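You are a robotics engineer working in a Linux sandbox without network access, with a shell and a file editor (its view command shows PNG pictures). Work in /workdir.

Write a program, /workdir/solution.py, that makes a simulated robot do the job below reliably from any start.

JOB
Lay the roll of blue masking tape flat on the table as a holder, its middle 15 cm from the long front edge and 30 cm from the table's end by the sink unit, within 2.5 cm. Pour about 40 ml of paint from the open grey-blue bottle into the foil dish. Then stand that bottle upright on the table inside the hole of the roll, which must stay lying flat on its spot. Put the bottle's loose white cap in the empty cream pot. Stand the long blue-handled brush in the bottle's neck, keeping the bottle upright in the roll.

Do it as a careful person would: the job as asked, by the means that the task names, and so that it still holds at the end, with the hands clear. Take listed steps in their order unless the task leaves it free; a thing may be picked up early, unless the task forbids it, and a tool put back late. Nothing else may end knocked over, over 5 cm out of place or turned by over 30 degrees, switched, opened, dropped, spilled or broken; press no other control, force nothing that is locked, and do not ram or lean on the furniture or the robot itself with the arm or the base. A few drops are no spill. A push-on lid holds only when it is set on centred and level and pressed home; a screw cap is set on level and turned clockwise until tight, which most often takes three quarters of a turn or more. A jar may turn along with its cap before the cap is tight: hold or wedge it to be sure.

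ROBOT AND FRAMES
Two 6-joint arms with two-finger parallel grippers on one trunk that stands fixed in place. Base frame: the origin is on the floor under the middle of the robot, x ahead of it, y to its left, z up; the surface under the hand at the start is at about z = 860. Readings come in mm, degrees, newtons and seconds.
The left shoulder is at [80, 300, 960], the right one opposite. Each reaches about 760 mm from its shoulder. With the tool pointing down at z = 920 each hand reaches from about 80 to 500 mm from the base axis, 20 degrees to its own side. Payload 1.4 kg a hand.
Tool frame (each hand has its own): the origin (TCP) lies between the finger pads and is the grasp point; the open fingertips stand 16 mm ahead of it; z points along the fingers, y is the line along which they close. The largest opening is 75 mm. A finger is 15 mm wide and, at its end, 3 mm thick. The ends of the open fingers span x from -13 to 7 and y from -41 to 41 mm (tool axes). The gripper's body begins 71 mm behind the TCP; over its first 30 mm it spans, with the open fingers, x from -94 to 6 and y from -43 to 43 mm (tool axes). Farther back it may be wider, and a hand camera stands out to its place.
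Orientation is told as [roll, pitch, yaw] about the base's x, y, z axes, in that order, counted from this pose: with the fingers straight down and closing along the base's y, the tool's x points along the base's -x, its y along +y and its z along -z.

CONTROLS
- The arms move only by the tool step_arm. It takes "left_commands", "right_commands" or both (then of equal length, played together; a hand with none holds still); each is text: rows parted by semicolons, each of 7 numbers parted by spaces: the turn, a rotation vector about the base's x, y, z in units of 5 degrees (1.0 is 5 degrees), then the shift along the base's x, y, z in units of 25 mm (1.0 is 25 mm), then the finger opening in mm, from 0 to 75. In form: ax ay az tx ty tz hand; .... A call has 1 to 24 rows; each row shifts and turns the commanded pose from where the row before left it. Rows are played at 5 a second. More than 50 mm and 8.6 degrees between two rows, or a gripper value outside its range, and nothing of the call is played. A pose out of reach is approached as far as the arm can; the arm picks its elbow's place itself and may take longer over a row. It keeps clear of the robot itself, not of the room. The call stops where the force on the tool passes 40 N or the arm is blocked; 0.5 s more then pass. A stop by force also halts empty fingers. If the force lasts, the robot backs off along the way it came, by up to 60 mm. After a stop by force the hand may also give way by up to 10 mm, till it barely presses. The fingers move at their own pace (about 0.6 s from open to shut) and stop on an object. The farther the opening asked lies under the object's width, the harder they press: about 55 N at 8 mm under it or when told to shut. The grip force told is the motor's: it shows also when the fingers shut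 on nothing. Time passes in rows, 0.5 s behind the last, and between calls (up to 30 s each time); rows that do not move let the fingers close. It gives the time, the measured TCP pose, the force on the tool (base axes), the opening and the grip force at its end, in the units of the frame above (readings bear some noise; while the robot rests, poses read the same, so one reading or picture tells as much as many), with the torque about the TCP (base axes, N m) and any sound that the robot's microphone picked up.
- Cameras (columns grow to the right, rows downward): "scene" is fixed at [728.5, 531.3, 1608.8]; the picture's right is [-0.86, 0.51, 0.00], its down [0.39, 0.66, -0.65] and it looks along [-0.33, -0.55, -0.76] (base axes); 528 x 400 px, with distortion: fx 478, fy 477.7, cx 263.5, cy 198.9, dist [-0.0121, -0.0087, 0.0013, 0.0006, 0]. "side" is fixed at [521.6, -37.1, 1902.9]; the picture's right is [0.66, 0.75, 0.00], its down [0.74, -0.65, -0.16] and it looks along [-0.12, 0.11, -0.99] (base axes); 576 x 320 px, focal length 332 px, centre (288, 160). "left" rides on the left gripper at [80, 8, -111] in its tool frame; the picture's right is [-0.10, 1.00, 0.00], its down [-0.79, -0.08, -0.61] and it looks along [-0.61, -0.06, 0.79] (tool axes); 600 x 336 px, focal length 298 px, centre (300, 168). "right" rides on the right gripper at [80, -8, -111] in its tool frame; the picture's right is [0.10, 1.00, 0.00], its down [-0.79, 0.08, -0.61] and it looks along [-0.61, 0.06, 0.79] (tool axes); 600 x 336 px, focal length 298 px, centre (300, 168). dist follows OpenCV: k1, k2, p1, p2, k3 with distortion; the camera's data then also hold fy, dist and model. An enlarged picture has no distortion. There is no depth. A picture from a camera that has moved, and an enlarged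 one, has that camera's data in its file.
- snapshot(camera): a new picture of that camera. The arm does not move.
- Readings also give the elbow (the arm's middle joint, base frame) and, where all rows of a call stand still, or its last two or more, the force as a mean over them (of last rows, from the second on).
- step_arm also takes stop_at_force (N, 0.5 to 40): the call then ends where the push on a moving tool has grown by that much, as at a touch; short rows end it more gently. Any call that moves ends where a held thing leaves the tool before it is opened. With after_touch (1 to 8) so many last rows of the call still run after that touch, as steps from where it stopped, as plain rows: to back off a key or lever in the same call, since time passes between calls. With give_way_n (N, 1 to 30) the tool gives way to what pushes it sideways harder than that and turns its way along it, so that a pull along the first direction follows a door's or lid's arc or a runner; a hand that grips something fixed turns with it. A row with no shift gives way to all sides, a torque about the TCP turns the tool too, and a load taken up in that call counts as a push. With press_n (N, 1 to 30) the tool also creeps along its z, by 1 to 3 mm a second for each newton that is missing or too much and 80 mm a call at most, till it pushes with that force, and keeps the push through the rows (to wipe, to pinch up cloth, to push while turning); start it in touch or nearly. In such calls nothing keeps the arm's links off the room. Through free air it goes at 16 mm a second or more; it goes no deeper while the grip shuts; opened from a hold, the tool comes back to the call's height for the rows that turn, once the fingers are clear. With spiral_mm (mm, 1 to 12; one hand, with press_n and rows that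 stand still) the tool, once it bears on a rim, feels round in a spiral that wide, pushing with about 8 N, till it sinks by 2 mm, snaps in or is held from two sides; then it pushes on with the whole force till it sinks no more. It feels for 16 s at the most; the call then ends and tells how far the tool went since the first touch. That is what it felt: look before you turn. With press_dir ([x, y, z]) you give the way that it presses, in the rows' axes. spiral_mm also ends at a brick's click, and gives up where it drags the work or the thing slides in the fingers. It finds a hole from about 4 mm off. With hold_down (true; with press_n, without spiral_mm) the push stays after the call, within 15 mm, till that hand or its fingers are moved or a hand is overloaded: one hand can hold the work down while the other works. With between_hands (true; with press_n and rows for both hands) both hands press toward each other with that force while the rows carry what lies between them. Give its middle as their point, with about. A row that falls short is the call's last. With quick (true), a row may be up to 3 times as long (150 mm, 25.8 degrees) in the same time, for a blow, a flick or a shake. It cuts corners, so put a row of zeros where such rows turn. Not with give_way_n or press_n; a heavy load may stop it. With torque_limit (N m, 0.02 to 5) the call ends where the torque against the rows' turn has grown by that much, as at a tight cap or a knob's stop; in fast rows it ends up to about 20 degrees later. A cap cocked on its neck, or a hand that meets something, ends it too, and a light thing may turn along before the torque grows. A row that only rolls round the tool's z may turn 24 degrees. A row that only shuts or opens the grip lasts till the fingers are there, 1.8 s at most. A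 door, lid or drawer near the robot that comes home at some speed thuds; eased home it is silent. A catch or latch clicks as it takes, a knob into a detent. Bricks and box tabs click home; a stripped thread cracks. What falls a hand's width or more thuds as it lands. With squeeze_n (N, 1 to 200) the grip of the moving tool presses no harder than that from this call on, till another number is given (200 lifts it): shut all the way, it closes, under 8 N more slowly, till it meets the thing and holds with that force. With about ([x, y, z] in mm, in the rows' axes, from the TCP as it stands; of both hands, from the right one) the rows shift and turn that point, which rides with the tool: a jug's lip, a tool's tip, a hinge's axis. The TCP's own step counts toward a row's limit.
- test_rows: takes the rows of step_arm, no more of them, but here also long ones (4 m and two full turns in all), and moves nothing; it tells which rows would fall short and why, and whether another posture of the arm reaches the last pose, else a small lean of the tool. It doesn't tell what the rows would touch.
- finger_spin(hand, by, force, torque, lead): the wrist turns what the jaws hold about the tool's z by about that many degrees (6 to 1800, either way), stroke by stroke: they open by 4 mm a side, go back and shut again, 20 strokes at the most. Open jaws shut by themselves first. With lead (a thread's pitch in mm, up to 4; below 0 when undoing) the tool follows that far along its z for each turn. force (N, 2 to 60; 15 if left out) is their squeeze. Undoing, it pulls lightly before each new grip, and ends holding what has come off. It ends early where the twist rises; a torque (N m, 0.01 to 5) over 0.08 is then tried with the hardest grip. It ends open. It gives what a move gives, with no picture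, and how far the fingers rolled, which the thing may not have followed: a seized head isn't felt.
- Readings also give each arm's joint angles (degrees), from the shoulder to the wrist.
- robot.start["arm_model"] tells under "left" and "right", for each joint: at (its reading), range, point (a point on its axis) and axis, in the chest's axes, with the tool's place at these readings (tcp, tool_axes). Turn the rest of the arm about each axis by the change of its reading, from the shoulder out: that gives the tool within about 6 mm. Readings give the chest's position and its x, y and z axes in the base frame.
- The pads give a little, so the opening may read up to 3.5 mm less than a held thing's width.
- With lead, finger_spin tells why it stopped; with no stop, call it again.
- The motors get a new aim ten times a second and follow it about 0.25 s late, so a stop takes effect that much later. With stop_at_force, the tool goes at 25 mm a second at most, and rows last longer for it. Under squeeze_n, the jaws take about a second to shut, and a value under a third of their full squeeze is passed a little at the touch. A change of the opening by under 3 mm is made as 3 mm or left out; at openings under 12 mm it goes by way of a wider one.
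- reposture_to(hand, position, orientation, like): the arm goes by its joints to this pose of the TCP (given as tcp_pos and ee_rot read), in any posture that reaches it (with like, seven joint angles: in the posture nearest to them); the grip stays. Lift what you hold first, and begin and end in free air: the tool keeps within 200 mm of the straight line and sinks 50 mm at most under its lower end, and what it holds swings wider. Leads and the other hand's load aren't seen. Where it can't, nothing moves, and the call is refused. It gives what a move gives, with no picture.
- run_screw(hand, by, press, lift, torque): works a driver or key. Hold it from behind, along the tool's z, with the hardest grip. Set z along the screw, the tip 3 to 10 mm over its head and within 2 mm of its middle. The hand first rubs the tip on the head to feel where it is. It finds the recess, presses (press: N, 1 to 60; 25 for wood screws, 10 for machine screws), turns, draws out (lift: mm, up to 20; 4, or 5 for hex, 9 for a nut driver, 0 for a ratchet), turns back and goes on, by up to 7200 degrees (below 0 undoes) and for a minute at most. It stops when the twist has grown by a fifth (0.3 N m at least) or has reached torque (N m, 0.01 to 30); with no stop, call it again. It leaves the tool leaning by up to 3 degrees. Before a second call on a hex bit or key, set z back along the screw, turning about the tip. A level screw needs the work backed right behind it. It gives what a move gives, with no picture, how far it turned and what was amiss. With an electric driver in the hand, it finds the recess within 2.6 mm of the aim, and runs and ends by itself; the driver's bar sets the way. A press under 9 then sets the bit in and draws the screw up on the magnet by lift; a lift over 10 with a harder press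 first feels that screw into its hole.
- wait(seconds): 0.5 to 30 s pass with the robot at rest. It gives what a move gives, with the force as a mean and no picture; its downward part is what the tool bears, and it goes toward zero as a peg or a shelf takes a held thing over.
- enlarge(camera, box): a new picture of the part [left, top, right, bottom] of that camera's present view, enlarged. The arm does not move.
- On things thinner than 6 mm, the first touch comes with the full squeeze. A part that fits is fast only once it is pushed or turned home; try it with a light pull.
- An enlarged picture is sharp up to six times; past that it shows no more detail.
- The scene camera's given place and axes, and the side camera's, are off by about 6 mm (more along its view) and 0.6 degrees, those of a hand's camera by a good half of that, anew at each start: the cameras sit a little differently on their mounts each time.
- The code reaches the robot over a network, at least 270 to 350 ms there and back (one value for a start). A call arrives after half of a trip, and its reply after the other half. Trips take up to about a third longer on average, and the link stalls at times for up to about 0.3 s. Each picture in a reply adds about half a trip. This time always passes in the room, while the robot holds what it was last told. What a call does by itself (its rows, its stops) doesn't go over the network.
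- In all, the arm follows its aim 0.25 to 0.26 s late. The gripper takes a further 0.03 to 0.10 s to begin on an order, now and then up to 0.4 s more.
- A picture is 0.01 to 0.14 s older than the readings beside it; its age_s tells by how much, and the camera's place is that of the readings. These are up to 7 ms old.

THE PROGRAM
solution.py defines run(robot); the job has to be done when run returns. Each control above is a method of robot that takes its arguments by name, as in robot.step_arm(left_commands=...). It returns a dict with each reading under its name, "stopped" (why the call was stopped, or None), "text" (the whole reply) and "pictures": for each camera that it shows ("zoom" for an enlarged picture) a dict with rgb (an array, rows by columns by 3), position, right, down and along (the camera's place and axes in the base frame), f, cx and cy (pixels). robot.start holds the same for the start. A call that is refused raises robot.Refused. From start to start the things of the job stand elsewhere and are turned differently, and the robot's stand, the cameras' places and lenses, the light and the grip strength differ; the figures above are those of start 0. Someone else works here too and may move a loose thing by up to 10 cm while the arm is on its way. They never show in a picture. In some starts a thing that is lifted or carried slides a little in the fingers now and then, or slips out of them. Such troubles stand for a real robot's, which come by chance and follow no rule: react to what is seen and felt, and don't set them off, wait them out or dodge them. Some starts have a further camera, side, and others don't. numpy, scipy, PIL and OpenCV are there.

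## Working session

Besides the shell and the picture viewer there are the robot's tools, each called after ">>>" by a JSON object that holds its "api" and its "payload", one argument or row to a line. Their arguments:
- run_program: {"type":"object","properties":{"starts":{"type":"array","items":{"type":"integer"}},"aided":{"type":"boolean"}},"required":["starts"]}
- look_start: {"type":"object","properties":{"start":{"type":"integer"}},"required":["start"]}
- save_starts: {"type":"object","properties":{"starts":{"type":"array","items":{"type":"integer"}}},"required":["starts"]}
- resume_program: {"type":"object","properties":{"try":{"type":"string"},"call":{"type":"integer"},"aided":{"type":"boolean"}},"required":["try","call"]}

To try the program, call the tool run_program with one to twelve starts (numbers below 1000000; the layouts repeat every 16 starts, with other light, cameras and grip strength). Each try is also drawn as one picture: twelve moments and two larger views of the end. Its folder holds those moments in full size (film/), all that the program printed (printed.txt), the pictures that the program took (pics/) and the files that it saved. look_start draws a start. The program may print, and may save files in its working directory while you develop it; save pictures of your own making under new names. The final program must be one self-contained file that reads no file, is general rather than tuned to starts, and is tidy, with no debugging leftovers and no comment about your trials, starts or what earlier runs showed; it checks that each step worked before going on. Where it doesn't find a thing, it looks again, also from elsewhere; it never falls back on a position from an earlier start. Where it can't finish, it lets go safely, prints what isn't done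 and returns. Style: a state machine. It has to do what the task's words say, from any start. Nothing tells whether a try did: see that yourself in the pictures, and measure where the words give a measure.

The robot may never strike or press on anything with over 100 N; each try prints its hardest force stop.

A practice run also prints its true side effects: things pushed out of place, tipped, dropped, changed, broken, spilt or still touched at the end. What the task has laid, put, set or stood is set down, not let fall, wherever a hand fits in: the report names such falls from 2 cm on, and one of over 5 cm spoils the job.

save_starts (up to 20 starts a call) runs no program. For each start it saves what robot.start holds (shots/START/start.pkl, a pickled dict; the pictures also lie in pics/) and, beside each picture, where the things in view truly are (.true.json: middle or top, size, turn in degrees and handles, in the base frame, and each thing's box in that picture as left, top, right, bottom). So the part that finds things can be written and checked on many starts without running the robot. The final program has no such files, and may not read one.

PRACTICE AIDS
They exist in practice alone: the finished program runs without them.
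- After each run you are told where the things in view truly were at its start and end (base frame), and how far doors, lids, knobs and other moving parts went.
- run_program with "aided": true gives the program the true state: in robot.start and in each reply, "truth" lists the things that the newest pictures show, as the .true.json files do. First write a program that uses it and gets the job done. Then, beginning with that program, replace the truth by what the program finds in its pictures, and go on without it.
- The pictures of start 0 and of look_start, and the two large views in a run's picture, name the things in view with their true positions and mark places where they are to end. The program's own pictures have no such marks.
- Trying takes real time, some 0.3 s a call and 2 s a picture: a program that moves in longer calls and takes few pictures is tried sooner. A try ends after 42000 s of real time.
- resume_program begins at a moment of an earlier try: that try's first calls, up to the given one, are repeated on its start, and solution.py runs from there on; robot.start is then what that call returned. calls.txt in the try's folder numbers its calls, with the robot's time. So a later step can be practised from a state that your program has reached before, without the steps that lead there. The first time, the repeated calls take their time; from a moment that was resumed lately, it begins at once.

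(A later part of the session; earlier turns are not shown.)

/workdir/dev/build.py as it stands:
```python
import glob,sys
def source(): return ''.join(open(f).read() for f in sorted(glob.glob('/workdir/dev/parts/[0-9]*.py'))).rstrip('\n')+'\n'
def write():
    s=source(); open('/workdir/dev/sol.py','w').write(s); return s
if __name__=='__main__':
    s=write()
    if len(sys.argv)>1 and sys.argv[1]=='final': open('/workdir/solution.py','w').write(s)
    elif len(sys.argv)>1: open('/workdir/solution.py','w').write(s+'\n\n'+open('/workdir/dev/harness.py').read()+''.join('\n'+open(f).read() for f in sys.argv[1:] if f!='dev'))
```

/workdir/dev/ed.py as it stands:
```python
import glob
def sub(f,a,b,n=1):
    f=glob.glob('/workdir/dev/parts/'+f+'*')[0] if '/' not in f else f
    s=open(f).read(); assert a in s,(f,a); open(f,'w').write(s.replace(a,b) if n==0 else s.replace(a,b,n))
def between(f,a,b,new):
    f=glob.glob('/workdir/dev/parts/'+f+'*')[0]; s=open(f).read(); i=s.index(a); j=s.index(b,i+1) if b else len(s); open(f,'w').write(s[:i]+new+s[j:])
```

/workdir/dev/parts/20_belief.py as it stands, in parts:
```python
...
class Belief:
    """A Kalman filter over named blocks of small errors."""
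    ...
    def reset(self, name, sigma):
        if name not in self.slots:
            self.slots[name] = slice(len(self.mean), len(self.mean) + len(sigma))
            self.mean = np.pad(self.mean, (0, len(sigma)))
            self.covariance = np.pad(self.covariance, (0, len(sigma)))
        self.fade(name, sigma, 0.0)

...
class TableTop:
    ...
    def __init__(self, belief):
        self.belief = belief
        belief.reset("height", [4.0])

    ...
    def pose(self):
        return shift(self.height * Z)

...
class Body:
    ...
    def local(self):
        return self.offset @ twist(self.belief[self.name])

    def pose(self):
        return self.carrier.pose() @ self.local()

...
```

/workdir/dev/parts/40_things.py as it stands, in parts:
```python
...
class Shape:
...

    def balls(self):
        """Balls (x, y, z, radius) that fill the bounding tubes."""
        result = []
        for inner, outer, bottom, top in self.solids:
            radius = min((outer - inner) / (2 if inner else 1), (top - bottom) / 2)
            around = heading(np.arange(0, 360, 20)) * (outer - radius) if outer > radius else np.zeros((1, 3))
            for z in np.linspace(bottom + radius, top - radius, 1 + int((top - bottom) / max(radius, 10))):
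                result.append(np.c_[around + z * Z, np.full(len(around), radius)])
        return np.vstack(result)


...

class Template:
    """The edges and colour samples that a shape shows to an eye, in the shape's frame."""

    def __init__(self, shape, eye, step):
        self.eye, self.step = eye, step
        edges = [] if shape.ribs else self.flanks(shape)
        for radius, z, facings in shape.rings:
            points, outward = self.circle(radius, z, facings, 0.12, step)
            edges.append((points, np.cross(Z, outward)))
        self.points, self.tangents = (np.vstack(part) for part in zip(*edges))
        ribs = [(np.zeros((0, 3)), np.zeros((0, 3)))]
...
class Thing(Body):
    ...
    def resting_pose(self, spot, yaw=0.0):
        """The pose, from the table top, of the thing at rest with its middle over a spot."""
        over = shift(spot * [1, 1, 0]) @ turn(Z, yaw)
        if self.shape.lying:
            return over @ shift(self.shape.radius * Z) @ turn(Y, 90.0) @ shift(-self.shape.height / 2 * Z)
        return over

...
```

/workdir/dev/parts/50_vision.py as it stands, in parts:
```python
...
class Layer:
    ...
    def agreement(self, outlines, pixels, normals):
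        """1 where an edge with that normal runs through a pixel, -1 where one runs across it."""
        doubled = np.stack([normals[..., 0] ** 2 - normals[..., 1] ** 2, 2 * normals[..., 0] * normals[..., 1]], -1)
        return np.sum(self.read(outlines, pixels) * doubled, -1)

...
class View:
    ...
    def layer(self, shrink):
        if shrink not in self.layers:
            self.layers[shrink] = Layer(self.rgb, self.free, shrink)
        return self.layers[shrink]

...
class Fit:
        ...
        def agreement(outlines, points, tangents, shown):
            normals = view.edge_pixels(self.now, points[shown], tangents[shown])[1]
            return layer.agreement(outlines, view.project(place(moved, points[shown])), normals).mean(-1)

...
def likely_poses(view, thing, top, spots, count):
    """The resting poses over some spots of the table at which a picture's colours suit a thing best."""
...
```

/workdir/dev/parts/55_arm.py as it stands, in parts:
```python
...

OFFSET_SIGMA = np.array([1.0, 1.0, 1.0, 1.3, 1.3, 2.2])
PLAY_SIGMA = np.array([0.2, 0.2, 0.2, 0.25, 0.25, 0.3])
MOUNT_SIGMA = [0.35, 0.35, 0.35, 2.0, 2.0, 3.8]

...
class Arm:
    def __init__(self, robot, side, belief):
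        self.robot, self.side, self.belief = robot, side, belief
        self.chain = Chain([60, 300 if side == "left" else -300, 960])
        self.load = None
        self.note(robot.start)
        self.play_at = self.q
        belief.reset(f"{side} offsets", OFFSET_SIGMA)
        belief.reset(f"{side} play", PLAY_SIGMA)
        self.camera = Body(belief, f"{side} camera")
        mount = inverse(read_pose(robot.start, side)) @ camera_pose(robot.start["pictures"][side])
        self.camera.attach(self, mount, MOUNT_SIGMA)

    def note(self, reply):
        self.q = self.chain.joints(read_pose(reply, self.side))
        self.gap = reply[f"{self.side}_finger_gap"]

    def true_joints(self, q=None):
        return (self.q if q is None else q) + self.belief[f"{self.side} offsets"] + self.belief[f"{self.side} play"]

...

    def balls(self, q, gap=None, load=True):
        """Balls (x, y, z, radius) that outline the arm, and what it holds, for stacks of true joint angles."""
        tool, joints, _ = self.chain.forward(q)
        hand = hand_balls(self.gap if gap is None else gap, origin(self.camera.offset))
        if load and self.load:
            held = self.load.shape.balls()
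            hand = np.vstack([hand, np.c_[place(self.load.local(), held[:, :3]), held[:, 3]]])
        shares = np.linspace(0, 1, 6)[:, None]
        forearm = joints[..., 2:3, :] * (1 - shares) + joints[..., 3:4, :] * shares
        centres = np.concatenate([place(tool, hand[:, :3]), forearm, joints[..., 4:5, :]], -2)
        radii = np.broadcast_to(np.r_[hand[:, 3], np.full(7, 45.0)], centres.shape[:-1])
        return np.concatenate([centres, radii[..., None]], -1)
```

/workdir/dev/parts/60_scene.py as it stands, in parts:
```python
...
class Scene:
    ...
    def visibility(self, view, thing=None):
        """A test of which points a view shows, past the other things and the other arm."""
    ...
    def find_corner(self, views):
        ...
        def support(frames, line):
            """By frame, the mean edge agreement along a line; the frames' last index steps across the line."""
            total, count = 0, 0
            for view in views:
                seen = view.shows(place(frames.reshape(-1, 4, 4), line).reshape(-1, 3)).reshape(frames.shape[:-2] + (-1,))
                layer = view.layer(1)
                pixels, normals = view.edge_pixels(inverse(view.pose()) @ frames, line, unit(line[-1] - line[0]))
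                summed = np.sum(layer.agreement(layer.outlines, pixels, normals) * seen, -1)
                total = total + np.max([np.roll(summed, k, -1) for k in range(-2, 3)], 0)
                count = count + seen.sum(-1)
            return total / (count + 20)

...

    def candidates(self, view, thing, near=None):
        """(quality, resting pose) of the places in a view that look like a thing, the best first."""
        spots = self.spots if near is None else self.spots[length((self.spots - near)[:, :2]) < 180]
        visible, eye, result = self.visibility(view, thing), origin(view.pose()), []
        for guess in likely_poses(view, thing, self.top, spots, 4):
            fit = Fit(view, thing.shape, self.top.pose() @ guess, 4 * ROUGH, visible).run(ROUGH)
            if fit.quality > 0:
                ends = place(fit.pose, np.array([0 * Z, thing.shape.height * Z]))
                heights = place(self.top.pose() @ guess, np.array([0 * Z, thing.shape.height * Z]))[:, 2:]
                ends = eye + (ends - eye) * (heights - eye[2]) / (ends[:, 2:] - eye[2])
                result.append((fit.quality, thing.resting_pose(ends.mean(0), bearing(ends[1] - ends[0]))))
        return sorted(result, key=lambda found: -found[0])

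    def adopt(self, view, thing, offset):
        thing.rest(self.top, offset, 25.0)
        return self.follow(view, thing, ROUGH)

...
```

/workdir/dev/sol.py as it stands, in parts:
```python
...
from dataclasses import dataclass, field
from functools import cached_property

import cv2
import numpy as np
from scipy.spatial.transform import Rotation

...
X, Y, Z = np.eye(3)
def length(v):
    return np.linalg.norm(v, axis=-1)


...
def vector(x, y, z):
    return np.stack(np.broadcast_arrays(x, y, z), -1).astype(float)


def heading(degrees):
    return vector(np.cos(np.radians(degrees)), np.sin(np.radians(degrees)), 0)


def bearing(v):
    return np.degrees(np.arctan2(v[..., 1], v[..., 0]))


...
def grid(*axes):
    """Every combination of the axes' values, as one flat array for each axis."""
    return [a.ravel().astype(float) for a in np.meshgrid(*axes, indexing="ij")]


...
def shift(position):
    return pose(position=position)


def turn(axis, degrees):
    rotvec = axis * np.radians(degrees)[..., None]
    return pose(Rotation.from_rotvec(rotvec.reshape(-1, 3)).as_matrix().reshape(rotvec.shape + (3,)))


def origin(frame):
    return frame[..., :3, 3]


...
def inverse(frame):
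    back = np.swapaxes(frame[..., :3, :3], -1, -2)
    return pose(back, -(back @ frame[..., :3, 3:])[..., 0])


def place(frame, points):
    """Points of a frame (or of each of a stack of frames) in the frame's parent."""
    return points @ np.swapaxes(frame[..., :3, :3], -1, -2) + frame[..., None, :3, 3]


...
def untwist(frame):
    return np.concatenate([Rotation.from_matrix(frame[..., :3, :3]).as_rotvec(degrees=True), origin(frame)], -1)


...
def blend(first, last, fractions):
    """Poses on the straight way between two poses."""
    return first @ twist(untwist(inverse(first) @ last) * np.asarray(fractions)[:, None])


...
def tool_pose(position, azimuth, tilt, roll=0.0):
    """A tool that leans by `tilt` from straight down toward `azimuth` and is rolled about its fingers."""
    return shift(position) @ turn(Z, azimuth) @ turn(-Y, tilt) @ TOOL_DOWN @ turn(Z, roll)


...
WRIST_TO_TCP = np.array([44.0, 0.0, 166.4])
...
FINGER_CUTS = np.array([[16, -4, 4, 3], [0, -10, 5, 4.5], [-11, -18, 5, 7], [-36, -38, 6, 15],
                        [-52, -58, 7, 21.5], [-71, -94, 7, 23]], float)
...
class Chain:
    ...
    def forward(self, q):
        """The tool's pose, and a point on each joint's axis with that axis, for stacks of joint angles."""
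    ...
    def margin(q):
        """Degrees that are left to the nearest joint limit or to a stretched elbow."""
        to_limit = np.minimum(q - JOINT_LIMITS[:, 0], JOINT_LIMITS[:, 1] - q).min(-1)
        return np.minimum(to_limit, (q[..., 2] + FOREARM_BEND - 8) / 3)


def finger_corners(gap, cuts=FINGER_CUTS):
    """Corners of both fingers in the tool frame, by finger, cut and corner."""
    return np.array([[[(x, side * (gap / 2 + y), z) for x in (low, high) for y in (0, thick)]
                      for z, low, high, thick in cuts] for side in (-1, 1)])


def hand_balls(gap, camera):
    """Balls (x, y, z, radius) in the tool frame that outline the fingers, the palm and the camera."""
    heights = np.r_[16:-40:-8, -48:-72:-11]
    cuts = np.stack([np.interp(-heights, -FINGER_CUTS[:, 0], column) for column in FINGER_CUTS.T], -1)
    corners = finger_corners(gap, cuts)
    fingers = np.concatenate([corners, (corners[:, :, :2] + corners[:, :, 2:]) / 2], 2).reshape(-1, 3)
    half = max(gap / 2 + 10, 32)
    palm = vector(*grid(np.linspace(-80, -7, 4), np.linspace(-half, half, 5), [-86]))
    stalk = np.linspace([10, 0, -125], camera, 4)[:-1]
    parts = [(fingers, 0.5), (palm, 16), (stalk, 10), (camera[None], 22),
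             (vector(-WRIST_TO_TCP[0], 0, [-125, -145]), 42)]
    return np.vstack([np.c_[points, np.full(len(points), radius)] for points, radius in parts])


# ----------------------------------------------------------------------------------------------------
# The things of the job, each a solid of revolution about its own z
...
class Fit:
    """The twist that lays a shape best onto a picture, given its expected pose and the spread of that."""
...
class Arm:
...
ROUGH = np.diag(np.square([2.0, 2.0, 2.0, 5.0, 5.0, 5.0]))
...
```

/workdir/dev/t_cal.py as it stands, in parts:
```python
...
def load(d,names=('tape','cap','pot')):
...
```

View /workdir/dev/m1.png

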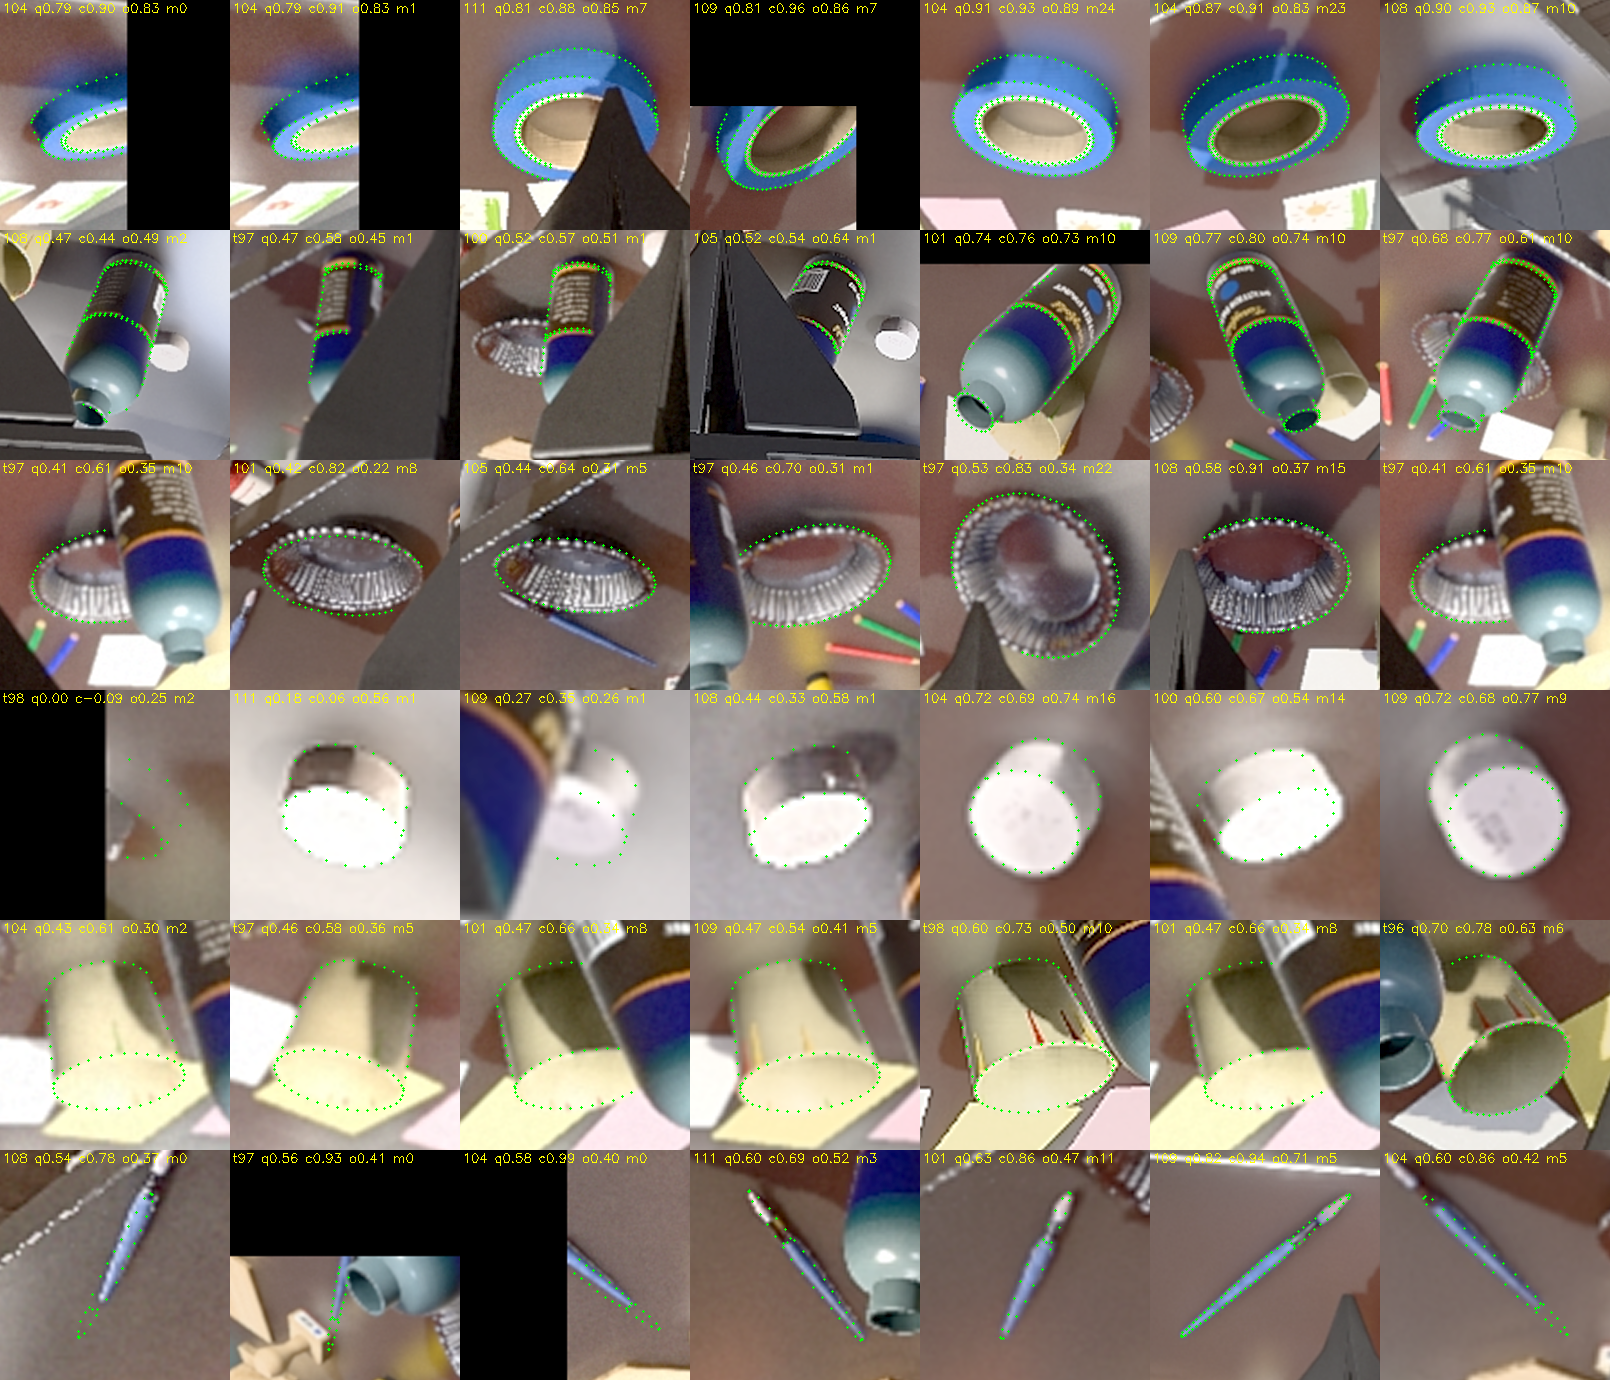

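```bash
cd /workdir/dev; python - <<'E'
from ed import *
sub('60',"""                summed = np.sum(layer.agreement(layer.outlines, pixels, normals) * seen, -1)
                total = total + np.max([np.roll(summed, k, -1) for k in range(-2, 3)], 0)
                count = count + seen.sum(-1)
""","""                total = total + maximum_filter1d(np.sum(layer.agreement(layer.outlines, pixels, normals) * seen, -1), 5)
                count = count + maximum_filter1d(seen.sum(-1), 5)
""")
sub('10',"from scipy.spatial","from scipy.ndimage import maximum_filter1d\nfrom scipy.spatial")
between('60',"    def candidates(self","    def adopt(self",'''    def appraise(self, view, thing, guess):
        """The quality and the resting pose of a thing's fit near a guess, whatever is believed of it."""
        fit = Fit(view, thing.shape, self.top.pose() @ guess, 4 * ROUGH, self.visibility(view, thing)).run(ROUGH)
        eye, axis = origin(view.pose()), np.array([0 * Z, thing.shape.height * Z])
        ends, heights = place(fit.pose, axis), place(self.top.pose() @ guess, axis)[:, 2:]
        ends = eye + (ends - eye) * (heights - eye[2]) / (ends[:, 2:] - eye[2])
        return fit.quality, thing.resting_pose(ends.mean(0), bearing(ends[1] - ends[0]))

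    def candidates(self, view, thing, near=None):
        """(quality, resting pose) of the places in a view that look like a thing, the best first."""
        spots = self.spots if near is None else self.spots[length((self.spots - near)[:, :2]) < 180]
        result = []
        for guess in likely_poses(view, thing, self.top, spots, 4):
            ways = [guess, guess @ END_FOR_END] if thing.shape.lying else [guess]
            result.append(max((self.appraise(view, thing, way) for way in ways), key=itemgetter(0)))
        return sorted(result, key=itemgetter(0), reverse=True)

''')
sub('10',"from functools import cached_property\n","from functools import cached_property\nfrom operator import itemgetter\n")
sub('40',"\n\nclass Template:","\nHANDLE_LENGTH = 166.0\nEND_FOR_END = shift(HANDLE_LENGTH * Z) @ turn(X, 180.0)     # turns the brush round about its handle's middle\n\n\nclass Template:")
sub('20','belief.reset("height", [4.0])','belief.reset("height", [2.0])')
sub('55',"[1.0, 1.0, 1.0, 1.3, 1.3, 2.2]","[1.0, 1.0, 1.1, 1.5, 1.6, 2.8]")
between('30',"def hand_balls",None,'''def hand_balls(gap, camera):
    """Balls (x, y, z, radius, may touch) in the tool frame that outline the fingers, the palm and the camera."""
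    heights = np.r_[16:-40:-8, -48:-72:-11]
    cuts = np.stack([np.interp(-heights, -FINGER_CUTS[:, 0], column) for column in FINGER_CUTS.T], -1)
    corners = finger_corners(gap, cuts)
    fingers = np.concatenate([corners, (corners[:, :, :2] + corners[:, :, 2:]) / 2], 2).reshape(-1, 3)
    half = max(gap / 2 + 10, 32)
    palm = vector(*grid(np.linspace(-80, -7, 4), np.linspace(-half, half, 5), [-86]))
    stalk = np.linspace([10, 0, -125], camera, 4)[:-1]
    parts = [(fingers, 0.5, 1), (palm, 16, 0), (stalk, 10, 0), (camera[None], 22, 0),
             (vector(-WRIST_TO_TCP[0], 0, [-125, -145]), 42, 0)]
    return np.vstack([np.c_[points, np.tile(rest, (len(points), 1))] for points, *rest in parts])


''')
between('55',"    def balls(self",None,'''    def balls(self, q, gap=None, load=True):
        """Balls (x, y, z, radius, may touch) around the arm and its load, for stacks of true joint angles."""
        tool, joints, _ = self.chain.forward(q)
        hand = hand_balls(self.gap if gap is None else gap, origin(self.camera.offset))
        if load and self.load:
            held = self.load.shape.balls()
            hand = np.vstack([hand, np.c_[place(self.load.local(), held[:, :3]), held[:, 3], np.ones(len(held))]])
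        shares = np.linspace(0, 1, 6)[:, None]
        forearm = joints[..., 2:3, :] * (1 - shares) + joints[..., 3:4, :] * shares
        centres = np.concatenate([place(tool, hand[:, :3]), forearm, joints[..., 4:5, :]], -2)
        rest = np.vstack([hand[:, 3:], np.tile([45.0, 0], (7, 1))])
        return np.concatenate([centres, np.broadcast_to(rest, centres.shape[:-1] + (2,))], -1)

    def sag(self, q):
        """Degrees by which each joint gives way to a kilogram at the middle of the load."""
        tool, points, axes = self.chain.forward(q)
        middle = place(tool @ self.load.local(), self.load.shape.height / 2 * Z[None]) if self.load else points
        return np.degrees(-9.81e-3 * np.cross(axes, middle - points)[..., 2] / STIFFNESS)

    def send(self, commands, gap=None, **options):
        """Plays one row for each of some commanded joint postures."""
        self.opening = self.opening if gap is None else gap
        poses = np.concatenate([self.command[None], self.chain.tool(commands)])
        turns = Rotation.from_matrix(poses[1:, :3, :3] @ np.swapaxes(poses[:-1, :3, :3], 1, 2)).as_rotvec(degrees=True)
        rows = np.c_[turns / 5, np.diff(origin(poses), axis=0) / 25, np.full(len(turns), self.opening)]
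        text = ";".join(" ".join(f"{value:.4f}" for value in row) for row in rows)
        reply = self.robot.step_arm(**{f"{self.side}_commands": text}, **options)
        self.note(reply)
        self.command = poses[-1]
        return reply

    def drive(self, path, gap=None, hold=0, masses=None, **options):
        """Follows true joint angles row by row, leading the soft joints by their friction and their sag."""
        path = np.vstack([path] + [path[-1]] * hold)
        aims = path - self.true_joints(np.zeros(6))
        masses = np.full(len(aims), self.mass) if masses is None else np.r_[masses, [masses[-1]] * hold]
        leads = []
        for step in np.diff(np.vstack([self.aim, aims]), axis=0):
            self.lead = np.clip(self.lead + 6 * step, -FRICTION, FRICTION)
            leads.append(self.lead)
        self.aim, self.mass = aims[-1], masses[-1]
        self.trim = self.trim * np.exp(-np.abs(aims[-1] - aims[0]).max() / 40)
        return self.send(aims + leads + self.trim - masses[:, None] * self.sag(path), gap, **options)

    def move(self, path, speed=30.0, gap=None, hold=0):
        """Goes along a polyline of true joint angles, easing in and out; `speed` is in mm a row."""
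        path = np.vstack([self.true_joints(self.aim), path])
        fine = np.vstack([np.linspace(a, b, 8, endpoint=False) for a, b in itertools.pairwise(path)] + [path[-1]])
        tools = self.chain.tool(fine)
        steps = untwist(inverse(tools[:-1]) @ tools[1:])
        rows = np.r_[0, np.cumsum(np.maximum(length(steps[:, 3:]), 6 * length(steps[:, :3])) / speed + 1e-9)]
        calls = int(rows[-1] // 16) + 1
        shares = np.linspace(0, 1, int(1.25 * rows[-1] / calls) + 3)[1:]
        shares = shares - 0.22 * np.sin(2 * np.pi * shares) / (2 * np.pi)
        for call in range(calls):
            along = (call + shares) * rows[-1] / calls
            self.drive(np.stack([np.interp(along, rows, joint) for joint in fine.T], -1), gap,
                       hold if call == calls - 1 else 0)

    def line(self, goal, speed=15.0, gap=None, hold=0):
        """Takes the tool straight to a true pose."""
        self.move(self.chain.joints(blend(self.pose(self.aim), goal, np.linspace(0, 1, 9)[1:])), speed, gap, hold)

    def miss(self):
        """How far the tool, and a point as far out as the tip of its load, are from where they should be."""
        points = np.array([0 * Z, origin(self.load.local() @ shift(self.load.shape.height * Z)) if self.load else -40 * Z])
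        return length(place(self.chain.tool(self.aim), points) - place(self.chain.tool(self.q), points)).max()

    def settle(self, tolerance=1.5, tries=4):
        """Pushes each joint through its friction until the readings are where they should be."""
        for _ in range(tries):
            if self.miss() < tolerance:
                break
            error = self.aim - self.q
            lead = np.where(np.abs(error) > 0.06, np.sign(error) * FRICTION, self.lead)
            self.trim = self.trim + np.where(lead * self.lead > 0, error, error / 2) * (np.abs(error) > 0.06)
            self.lead = lead
            self.drive(self.true_joints(self.aim)[None], hold=1)


''')
sub('55',"MOUNT_SIGMA =","STIFFNESS = np.array([80.0, 80.0, 80.0, 10.0, 10.0, 10.0])     # N m a radian\nFRICTION = np.array([0.3, 0.5, 0.65, 0.45, 0.2, 0.35])         # degrees that a joint trails its command\nMOUNT_SIGMA =")
sub('55',"""        self.load = None
        self.note(robot.start)
        self.play_at = self.q
""","""        self.note(robot.start)
        self.command, self.opening = self.chain.tool(self.q), self.gap
        self.aim = self.play_at = self.q
        self.lead, self.trim = np.zeros(6), np.zeros(6)
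        self.load, self.mass = None, 0.0
""")
E
python t_survey.py | cut -c1-300 | sed 's/| tape.*| brush/ brush/' | head -10
cat > exp1.py <<'E'
def run(robot):
    import sys; sys.stdout=open('out.txt','w',buffering=1); np.set_printoptions(precision=2,suppress=True,linewidth=200)
    b=Belief(); a=Arm(robot,'right',b); rng=np.random.default_rng(0)
    a.line(shift(np.array([-30,0,130.]))@a.pose(),30,gap=0)
    for k in range(10):
        while True:
            T=tool_pose(a.chain.root+heading(az:=rng.uniform(-30,0))*rng.uniform(300,600)+rng.uniform(60,200)*Z,az,rng.uniform(20,90),rng.uniform(-60,60)); q=a.chain.joints(T)
            if a.chain.margin(q)>5: break
        a.move(q[None],33); print('move',a.miss().round(1),a.aim-a.q)
        a.line(T@shift(25*Z) if a.chain.margin(a.chain.joints(T@shift(25*Z)))>3 else T@shift(-25*Z),10,hold=1); print('line',a.miss().round(1),a.aim-a.q)
        for i in range(4):
            if a.miss()>.6: a.settle(.6,1); print('   ',a.miss().round(1),a.aim-a.q,a.trim)
    T=tool_pose(np.array([480,-520,950.]),-25,25); a.move(a.chain.joints(T)[None],33); a.line(shift(-55*Z)@T); a.settle()
    def show(tag,r): print(tag,origin(a.chain.tool(a.q)),'cmd',origin(a.command),r['stopped'],r['right_ft_force'],[l for l in r['text'].split('\n') if not l.startswith(('left','right','chest'))])
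    P=a.chain.joints(shift(-np.arange(55,130,4.)[:,None]*Z)@T)
    show('touch',a.drive(P,stop_at_force=4))
    for k in range(3):
        r=robot.step_arm(right_commands='0 0 0 0 0 1 0;0 0 0 0 0 0 0'); a.note(r); show('up25',r)
    r=robot.reposture_to(hand='right',position=[470,-510,960],orientation=r['right_ee_rot']); a.note(r); show('repost',r)
    r=robot.step_arm(right_commands='0 0 0 0 0 0 0;0 0 0 0 0 0 0'); a.note(r); show('still',r)
    r=robot.step_arm(right_commands=';'.join(['0 0 0 0 0 1 0']*12)); a.note(r); show('far up',r)
    r=robot.step_arm(right_commands=';'.join(['0 0 0 0 0 -1 0']*4)); a.note(r); show('down 100',r)
E
cat > harness.py <<'E'
E
python build.py exp1.py
```

```text
100 12s h=0.0  brush [-5  4] 0.85/0.31 yaw 0 corner [-4. -3.] -0.0 0.68 0.49
101 12s h=0.0  brush [-13   9] 0.88/0.67 yaw 0 corner [-20.   1.] 0.6 0.67 0.47
104 11s h=1.2  brush [-3  8] 0.79/0.70 yaw 0 corner [-18.   0.] 0.9 0.71 0.47
105 12s h=2.2  brush [-3 -5] 0.79/0.70 yaw -0 corner [-3. -6.] -0.1 0.65 0.31
108 12s h=1.0  brush [-4 -2] 0.85/0.39 yaw -1 corner [-3. -9.] -0.2 0.64 0.47
109 12s h=1.7  brush [7 1] 0.82/0.38 yaw 0 corner [-1.  2.] 0.5 0.71 0.51
111 12s h=0.6  brush [-5 -1] 0.85/0.59 yaw -0 corner [-7. -4.] -0.1 0.63 0.49
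t96 11s h=1.3  brush [3 9] 0.87/0.75 yaw 2 corner [-11.   3.] 0.9 0.66 0.45
t97 12s h=0.1  brush [-1  4] 0.60/0.33 yaw 2 corner [-2. -5.] 0.6 0.72 0.37
t98 13s h=1.0  brush [-9 -10] 0.86/0.74 yaw -2 corner [ 2. -11.] -0.9 0.67 0.39
```

>>> {"api": "run_program", "payload": {
  "starts": [3]
}}

```text
start 3: the program ran to its end; ended at 129 s after 75 calls; force stops 0; side effects: none; picture: runs/008_start3/film.png
truly, at the start (base frame, mm): masking tape middle [496.0, 246.0, 872.0], turned 104.0 degrees; steel table top [880.0, -300.0, 860.0], turned -180.0 degrees; paint bottle middle [483.0, -60.0, 933.0], turned -177.0 degrees; foil dish middle [537.0, -220.0, 872.0], turned 9.0 degrees; paint bottle cap middle [500.0, 0.0, 868.0], turned -180.0 degrees; mixing pot middle [651.0, -57.0, 890.0], turned 75.0 degrees; art brush middle [583.0, -337.0, 865.0], turned 173.0 degrees; paint blue top [483.0, -60.0, 864.0], turned -177.0 degrees; glue stick middle [740.0, -320.0, 904.0], turned -90.0 degrees; glue stick cap middle [740.0, -320.0, 943.0], turned -90.0 degrees; flower painting middle [755.0, 320.0, 860.0], turned -169.0 degrees; rubber stamp middle [740.0, -420.0, 899.0], turned -102.0 degrees; blunt pencil middle [758.0, -222.0, 864.0], turned -91.0 degrees; blunt pencil middle [771.0, -258.0, 864.0], turned -82.0 degrees; sun painting middle [770.0, 205.0, 860.0], turned 172.0 degrees; blunt pencil middle [778.0, -191.0, 864.0], turned -97.0 degrees
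truly, at the end (base frame, mm): masking tape middle [496.0, 246.0, 872.0], turned 104.0 degrees; steel table top [880.0, -300.0, 860.0], turned -180.0 degrees; paint bottle middle [483.0, -60.0, 933.0], turned -177.0 degrees; foil dish middle [537.0, -220.0, 872.0], turned 9.0 degrees; paint bottle cap middle [500.0, 0.0, 868.0], turned -180.0 degrees; mixing pot middle [651.0, -57.0, 890.0], turned 75.0 degrees; art brush middle [583.0, -337.0, 865.0], turned 173.0 degrees; paint blue top [483.0, -60.0, 864.0], turned -177.0 degrees; rubber stamp middle [740.0, -420.0, 899.0], turned -102.0 degrees; wooden plaque middle [760.0, -540.0, 864.0], turned -180.0 degrees; glue stick cap middle [740.0, -320.0, 943.0], turned -90.0 degrees; glue stick middle [740.0, -320.0, 904.0], turned -90.0 degrees; flower painting middle [755.0, 320.0, 860.0], turned -169.0 degrees; sun painting middle [770.0, 205.0, 860.0], turned 172.0 degrees; blunt pencil middle [771.0, -258.0, 864.0], turned -82.0 degrees; blank card middle [755.0, 89.0, 860.0], turned -176.0 degrees
truly, parts that move: ink pad lid turns from 0 (shut) to 115 (open) degrees: -0 at the start, -0 to -0 on the way, -0 at the end
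```

```bash
cd /workdir; cat $(ls -d runs/* | tail -1)/out.txt
```

```text
move 3.1 [ 0.06 -0.19 -0.37  0.15 -0.07 -0.07]
line 2.7 [-0.27  0.19 -0.6   0.34 -0.08 -0.44]
    1.8 [ 0.22 -0.03  0.01 -0.19  0.04  0.31] [-0.14  0.19 -0.3   0.17 -0.04 -0.22]
    2.3 [-0.15 -0.02 -0.07  0.57  0.02 -0.03] [-0.03  0.19 -0.3   0.07 -0.04 -0.07]
    0.7 [ 0.13 -0.09  0.11 -0.05  0.08 -0.25] [-0.1   0.19 -0.37  0.36 -0.04 -0.07]
    3.1 [-0.13  0.   -0.08 -0.6  -0.12  0.3 ] [-0.03  0.15 -0.31  0.36 -0.   -0.19]
move 4.7 [-0.33 -0.09 -0.38 -0.15 -0.18 -0.17]
line 1.3 [-0.07 -0.04  0.2  -0.31  0.18  0.04]
    3.0 [ 0.13 -0.05 -0.41  0.36 -0.2  -0.1 ] [-0.05  0.07 -0.04 -0.15  0.18 -0.08]
    2.7 [-0.18 -0.08 -0.1  -0.21 -0.02  0.05] [ 0.01  0.07 -0.25  0.03  0.08 -0.14]
    3.9 [ 0.17 -0.03  0.37  0.29  0.14  0.31] [-0.08  0.03 -0.34 -0.08  0.08 -0.14]
    1.9 [-0.23  0.01 -0.05 -0.25 -0.26 -0.41] [ 0.01  0.03 -0.16  0.07  0.15  0.02]
move 2.3 [ 0.35  0.24 -0.18  0.24  0.05  0.31]
line 5.4 [-0.17 -0.17 -0.43 -0.24 -0.    0.11]
    2.4 [ 0.09  0.27 -0.1   0.34 -0.32 -0.26] [-0.08 -0.08 -0.27 -0.22  0.05  0.11]
    2.1 [-0.14 -0.23  0.26  0.08  0.22  0.1 ] [-0.04  0.06 -0.37 -0.04 -0.11 -0.02]
    3.5 [ 0.35  0.52 -0.76  0.19  0.03 -0.32] [-0.11 -0.05 -0.24  0.03  0.    0.03]
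    1.4 [ 0.06 -0.08 -0.18  0.19  0.03  0.15] [ 0.07  0.2  -0.62  0.22  0.   -0.13]
move 1.8 [-0.17  0.76 -1.31  0.75 -0.29  0.11]
line 3.0 [-0.16  0.2   0.07 -0.02 -0.09  0.11]
    7.7 [ 0.19 -0.23 -0.59 -0.22  0.21 -0.1 ] [-0.07  0.23 -0.06  0.03 -0.05  0.09]
    4.0 [-0.09  0.24 -0.52  1.32 -0.14  0.08] [ 0.02  0.12 -0.35 -0.08  0.06  0.04]
    3.0 [ 0.35 -0.16  0.79 -0.88  0.46 -0.19] [-0.02  0.24 -0.87  0.58 -0.01  0.08]
    4.4 [-0.12  0.05 -0.88  0.51 -0.26  0.12] [ 0.16  0.16 -0.47  0.14  0.22 -0.02]
move 2.8 [-0.02 -0.13 -0.49  0.52 -0.05  0.05]
line 1.9 [-0.21 -0.07  0.14 -0.47 -0.03  0.05]
    1.7 [ 0.15  0.07 -0.28  0.31 -0.1   0.13] [-0.09 -0.02  0.02 -0.45  0.02 -0.  ]
    2.2 [-0.19  0.08 -0.01 -0.33  0.11 -0.14] [-0.01  0.02 -0.12 -0.3  -0.03  0.07]
    4.0 [ 0.19 -0.03  0.16  0.58  0.02  0.13] [-0.1   0.1  -0.12 -0.46  0.03 -0.  ]
    1.6 [-0.07 -0.12 -0.09  0.06  0.03 -0.19] [-0.01  0.1  -0.04 -0.17  0.03  0.06]
move 3.3 [ 0.03 -0.06  0.38  0.1  -0.11 -0.05]
line 1.6 [ 0.12 -0.03 -0.17  0.1  -0.    0.11]
    2.8 [-0.26 -0.19  0.24 -0.3   0.1  -0.13] [ 0.06  0.06 -0.19 -0.05  0.02  0.09]
    2.6 [ 0.25 -0.05 -0.31  0.26  0.13  0.13] [-0.08 -0.04 -0.07 -0.2   0.07  0.03]
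    1.6 [-0.23 -0.08  0.23 -0.05 -0.31 -0.06] [ 0.05 -0.04 -0.22 -0.07  0.2   0.09]
    4.4 [ 0.29 -0.05 -0.42 -0.01  0.23 -0.3 ] [-0.06 -0.12 -0.11 -0.07  0.05  0.09]
move 1.2 [-0.02 -0.16  0.05 -0.02  0.18 -0.11]
line 2.7 [ 0.16  0.27 -0.85  0.54  0.19 -0.15]
    2.0 [-0.17 -0.23  0.07 -0.27 -0.05  0.22] [ 0.07  0.25 -0.45  0.26  0.1  -0.13]
    1.4 [ 0.07  0.07 -0.33  0.28 -0.24 -0.28] [-0.02  0.13 -0.41  0.12  0.1  -0.02]
    1.9 [-0.15 -0.04  0.28 -0.11  0.11  0.05] [ 0.01  0.17 -0.58  0.26 -0.02 -0.16]
    3.5 [ 0.28 -0.29 -0.18  0.35  0.02  0.27] [-0.06  0.17 -0.44  0.2   0.04 -0.16]
move 1.6 [-0.03 -0.08  0.49 -0.44 -0.01 -0.13]
line 5.7 [-0.21  0.03 -1.26  0.78 -0.08 -0.18]
    1.7 [ 0.14  0.08 -0.25 -0.07 -0.    0.1 ] [-0.12  0.05 -0.76  0.45 -0.03 -0.14]
    4.6 [-0.23 -0.15  0.91 -0.11 -0.02 -0.27] [-0.06  0.13 -1.01  0.42 -0.03 -0.09]
    0.8 [ 0.14  0.13 -0.28  0.25  0.09  0.06] [-0.17  0.06 -0.55  0.3  -0.03 -0.22]
    0.8 [-0.14 -0.03  0.21 -0.25 -0.2   0.29] [-0.1   0.12 -0.7   0.43  0.02 -0.22]
move 3.1 [ 0.25 -0.19  0.19  0.48  0.15  0.17]
line 2.9 [ 0.12  0.28 -0.89  0.33  0.01  0.12]
    1.9 [-0.2  -0.43  0.86 -0.62  0.03 -0.37] [ 0.05  0.3  -0.53  0.22  0.    0.03]
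    3.0 [ 0.09 -0.17 -0.38  0.46  0.07  0.01] [-0.05  0.08 -0.09 -0.09  0.   -0.15]
    3.9 [-0.13  0.04  0.79 -0.74  0.1   0.24] [-0.01 -0.08 -0.28  0.14  0.03 -0.15]
    2.5 [ 0.26  0.12 -0.42  0.32 -0.09  0.12] [-0.07 -0.08  0.11 -0.24  0.13 -0.03]
move 2.4 [-0.44 -0.11 -0.05 -0.06 -0.3  -0.17]
line 2.6 [ 0.42 -0.25  0.19 -0.27  0.12 -0.1 ]
    0.9 [-0.09  0.2  -0.53  0.67 -0.03  0.2 ] [ 0.2  -0.14  0.12 -0.32  0.09 -0.1 ]
    1.3 [ 0.14  0.02  0.16 -0.47 -0.04 -0.13] [ 0.16 -0.04 -0.15  0.02  0.09  0.  ]
    2.7 [-0.37 -0.09 -0.45  0.58 -0.18  0.22] [ 0.23 -0.04 -0.07 -0.21  0.09 -0.07]
    2.1 [-0.02  0.01  0.37 -0.25 -0.21 -0.17] [ 0.04 -0.09 -0.3   0.07 -0.01  0.05]
touch [ 483.  -522.1  896.4] cmd [ 476.31 -521.    816.21] stopped in row 2 (right hand): the force on the tool changed by as much as was asked; the commanded pose now lies on the row's line, as far along as the tool got [-0.5, 0.7, -0.5] ['t: 119.3', "stopped in row 2 (right hand): the force on the tool changed by as much as was asked; the commanded pose now lies on the row's line, as far along as the tool got"]
up25 [ 482.6 -522.   914.5] cmd [ 476.31 -521.    816.21] None [-1.4, 1.7, -1.1] ['t: 120.6']
up25 [ 482.3 -522.1  936.9] cmd [ 476.31 -521.    816.21] None [-4.3, 3.0, -3.7] ['t: 121.9']
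up25 [ 483.2 -522.3  964.2] cmd [ 476.31 -521.    816.21] None [-1.0, 0.6, -1.9] ['t: 123.1']
repost [ 470.  -511.4  956.1] cmd [ 476.31 -521.    816.21] None [7.1, -4.6, 1.9] ['t: 124.3']
still [ 470.  -511.3  955.9] cmd [ 476.31 -521.    816.21] None [4.8, -3.0, 2.7] ['t: 125.6']
far up [ 468.1 -509.2 1075.8] cmd [ 476.31 -521.    816.21] None [1.0, 0.0, -0.6] ['t: 127.4']
down 100 [ 469.7 -510.   968. ] cmd [ 476.31 -521.    816.21] None [8.4, -5.0, 3.7] ['t: 129.1']
```

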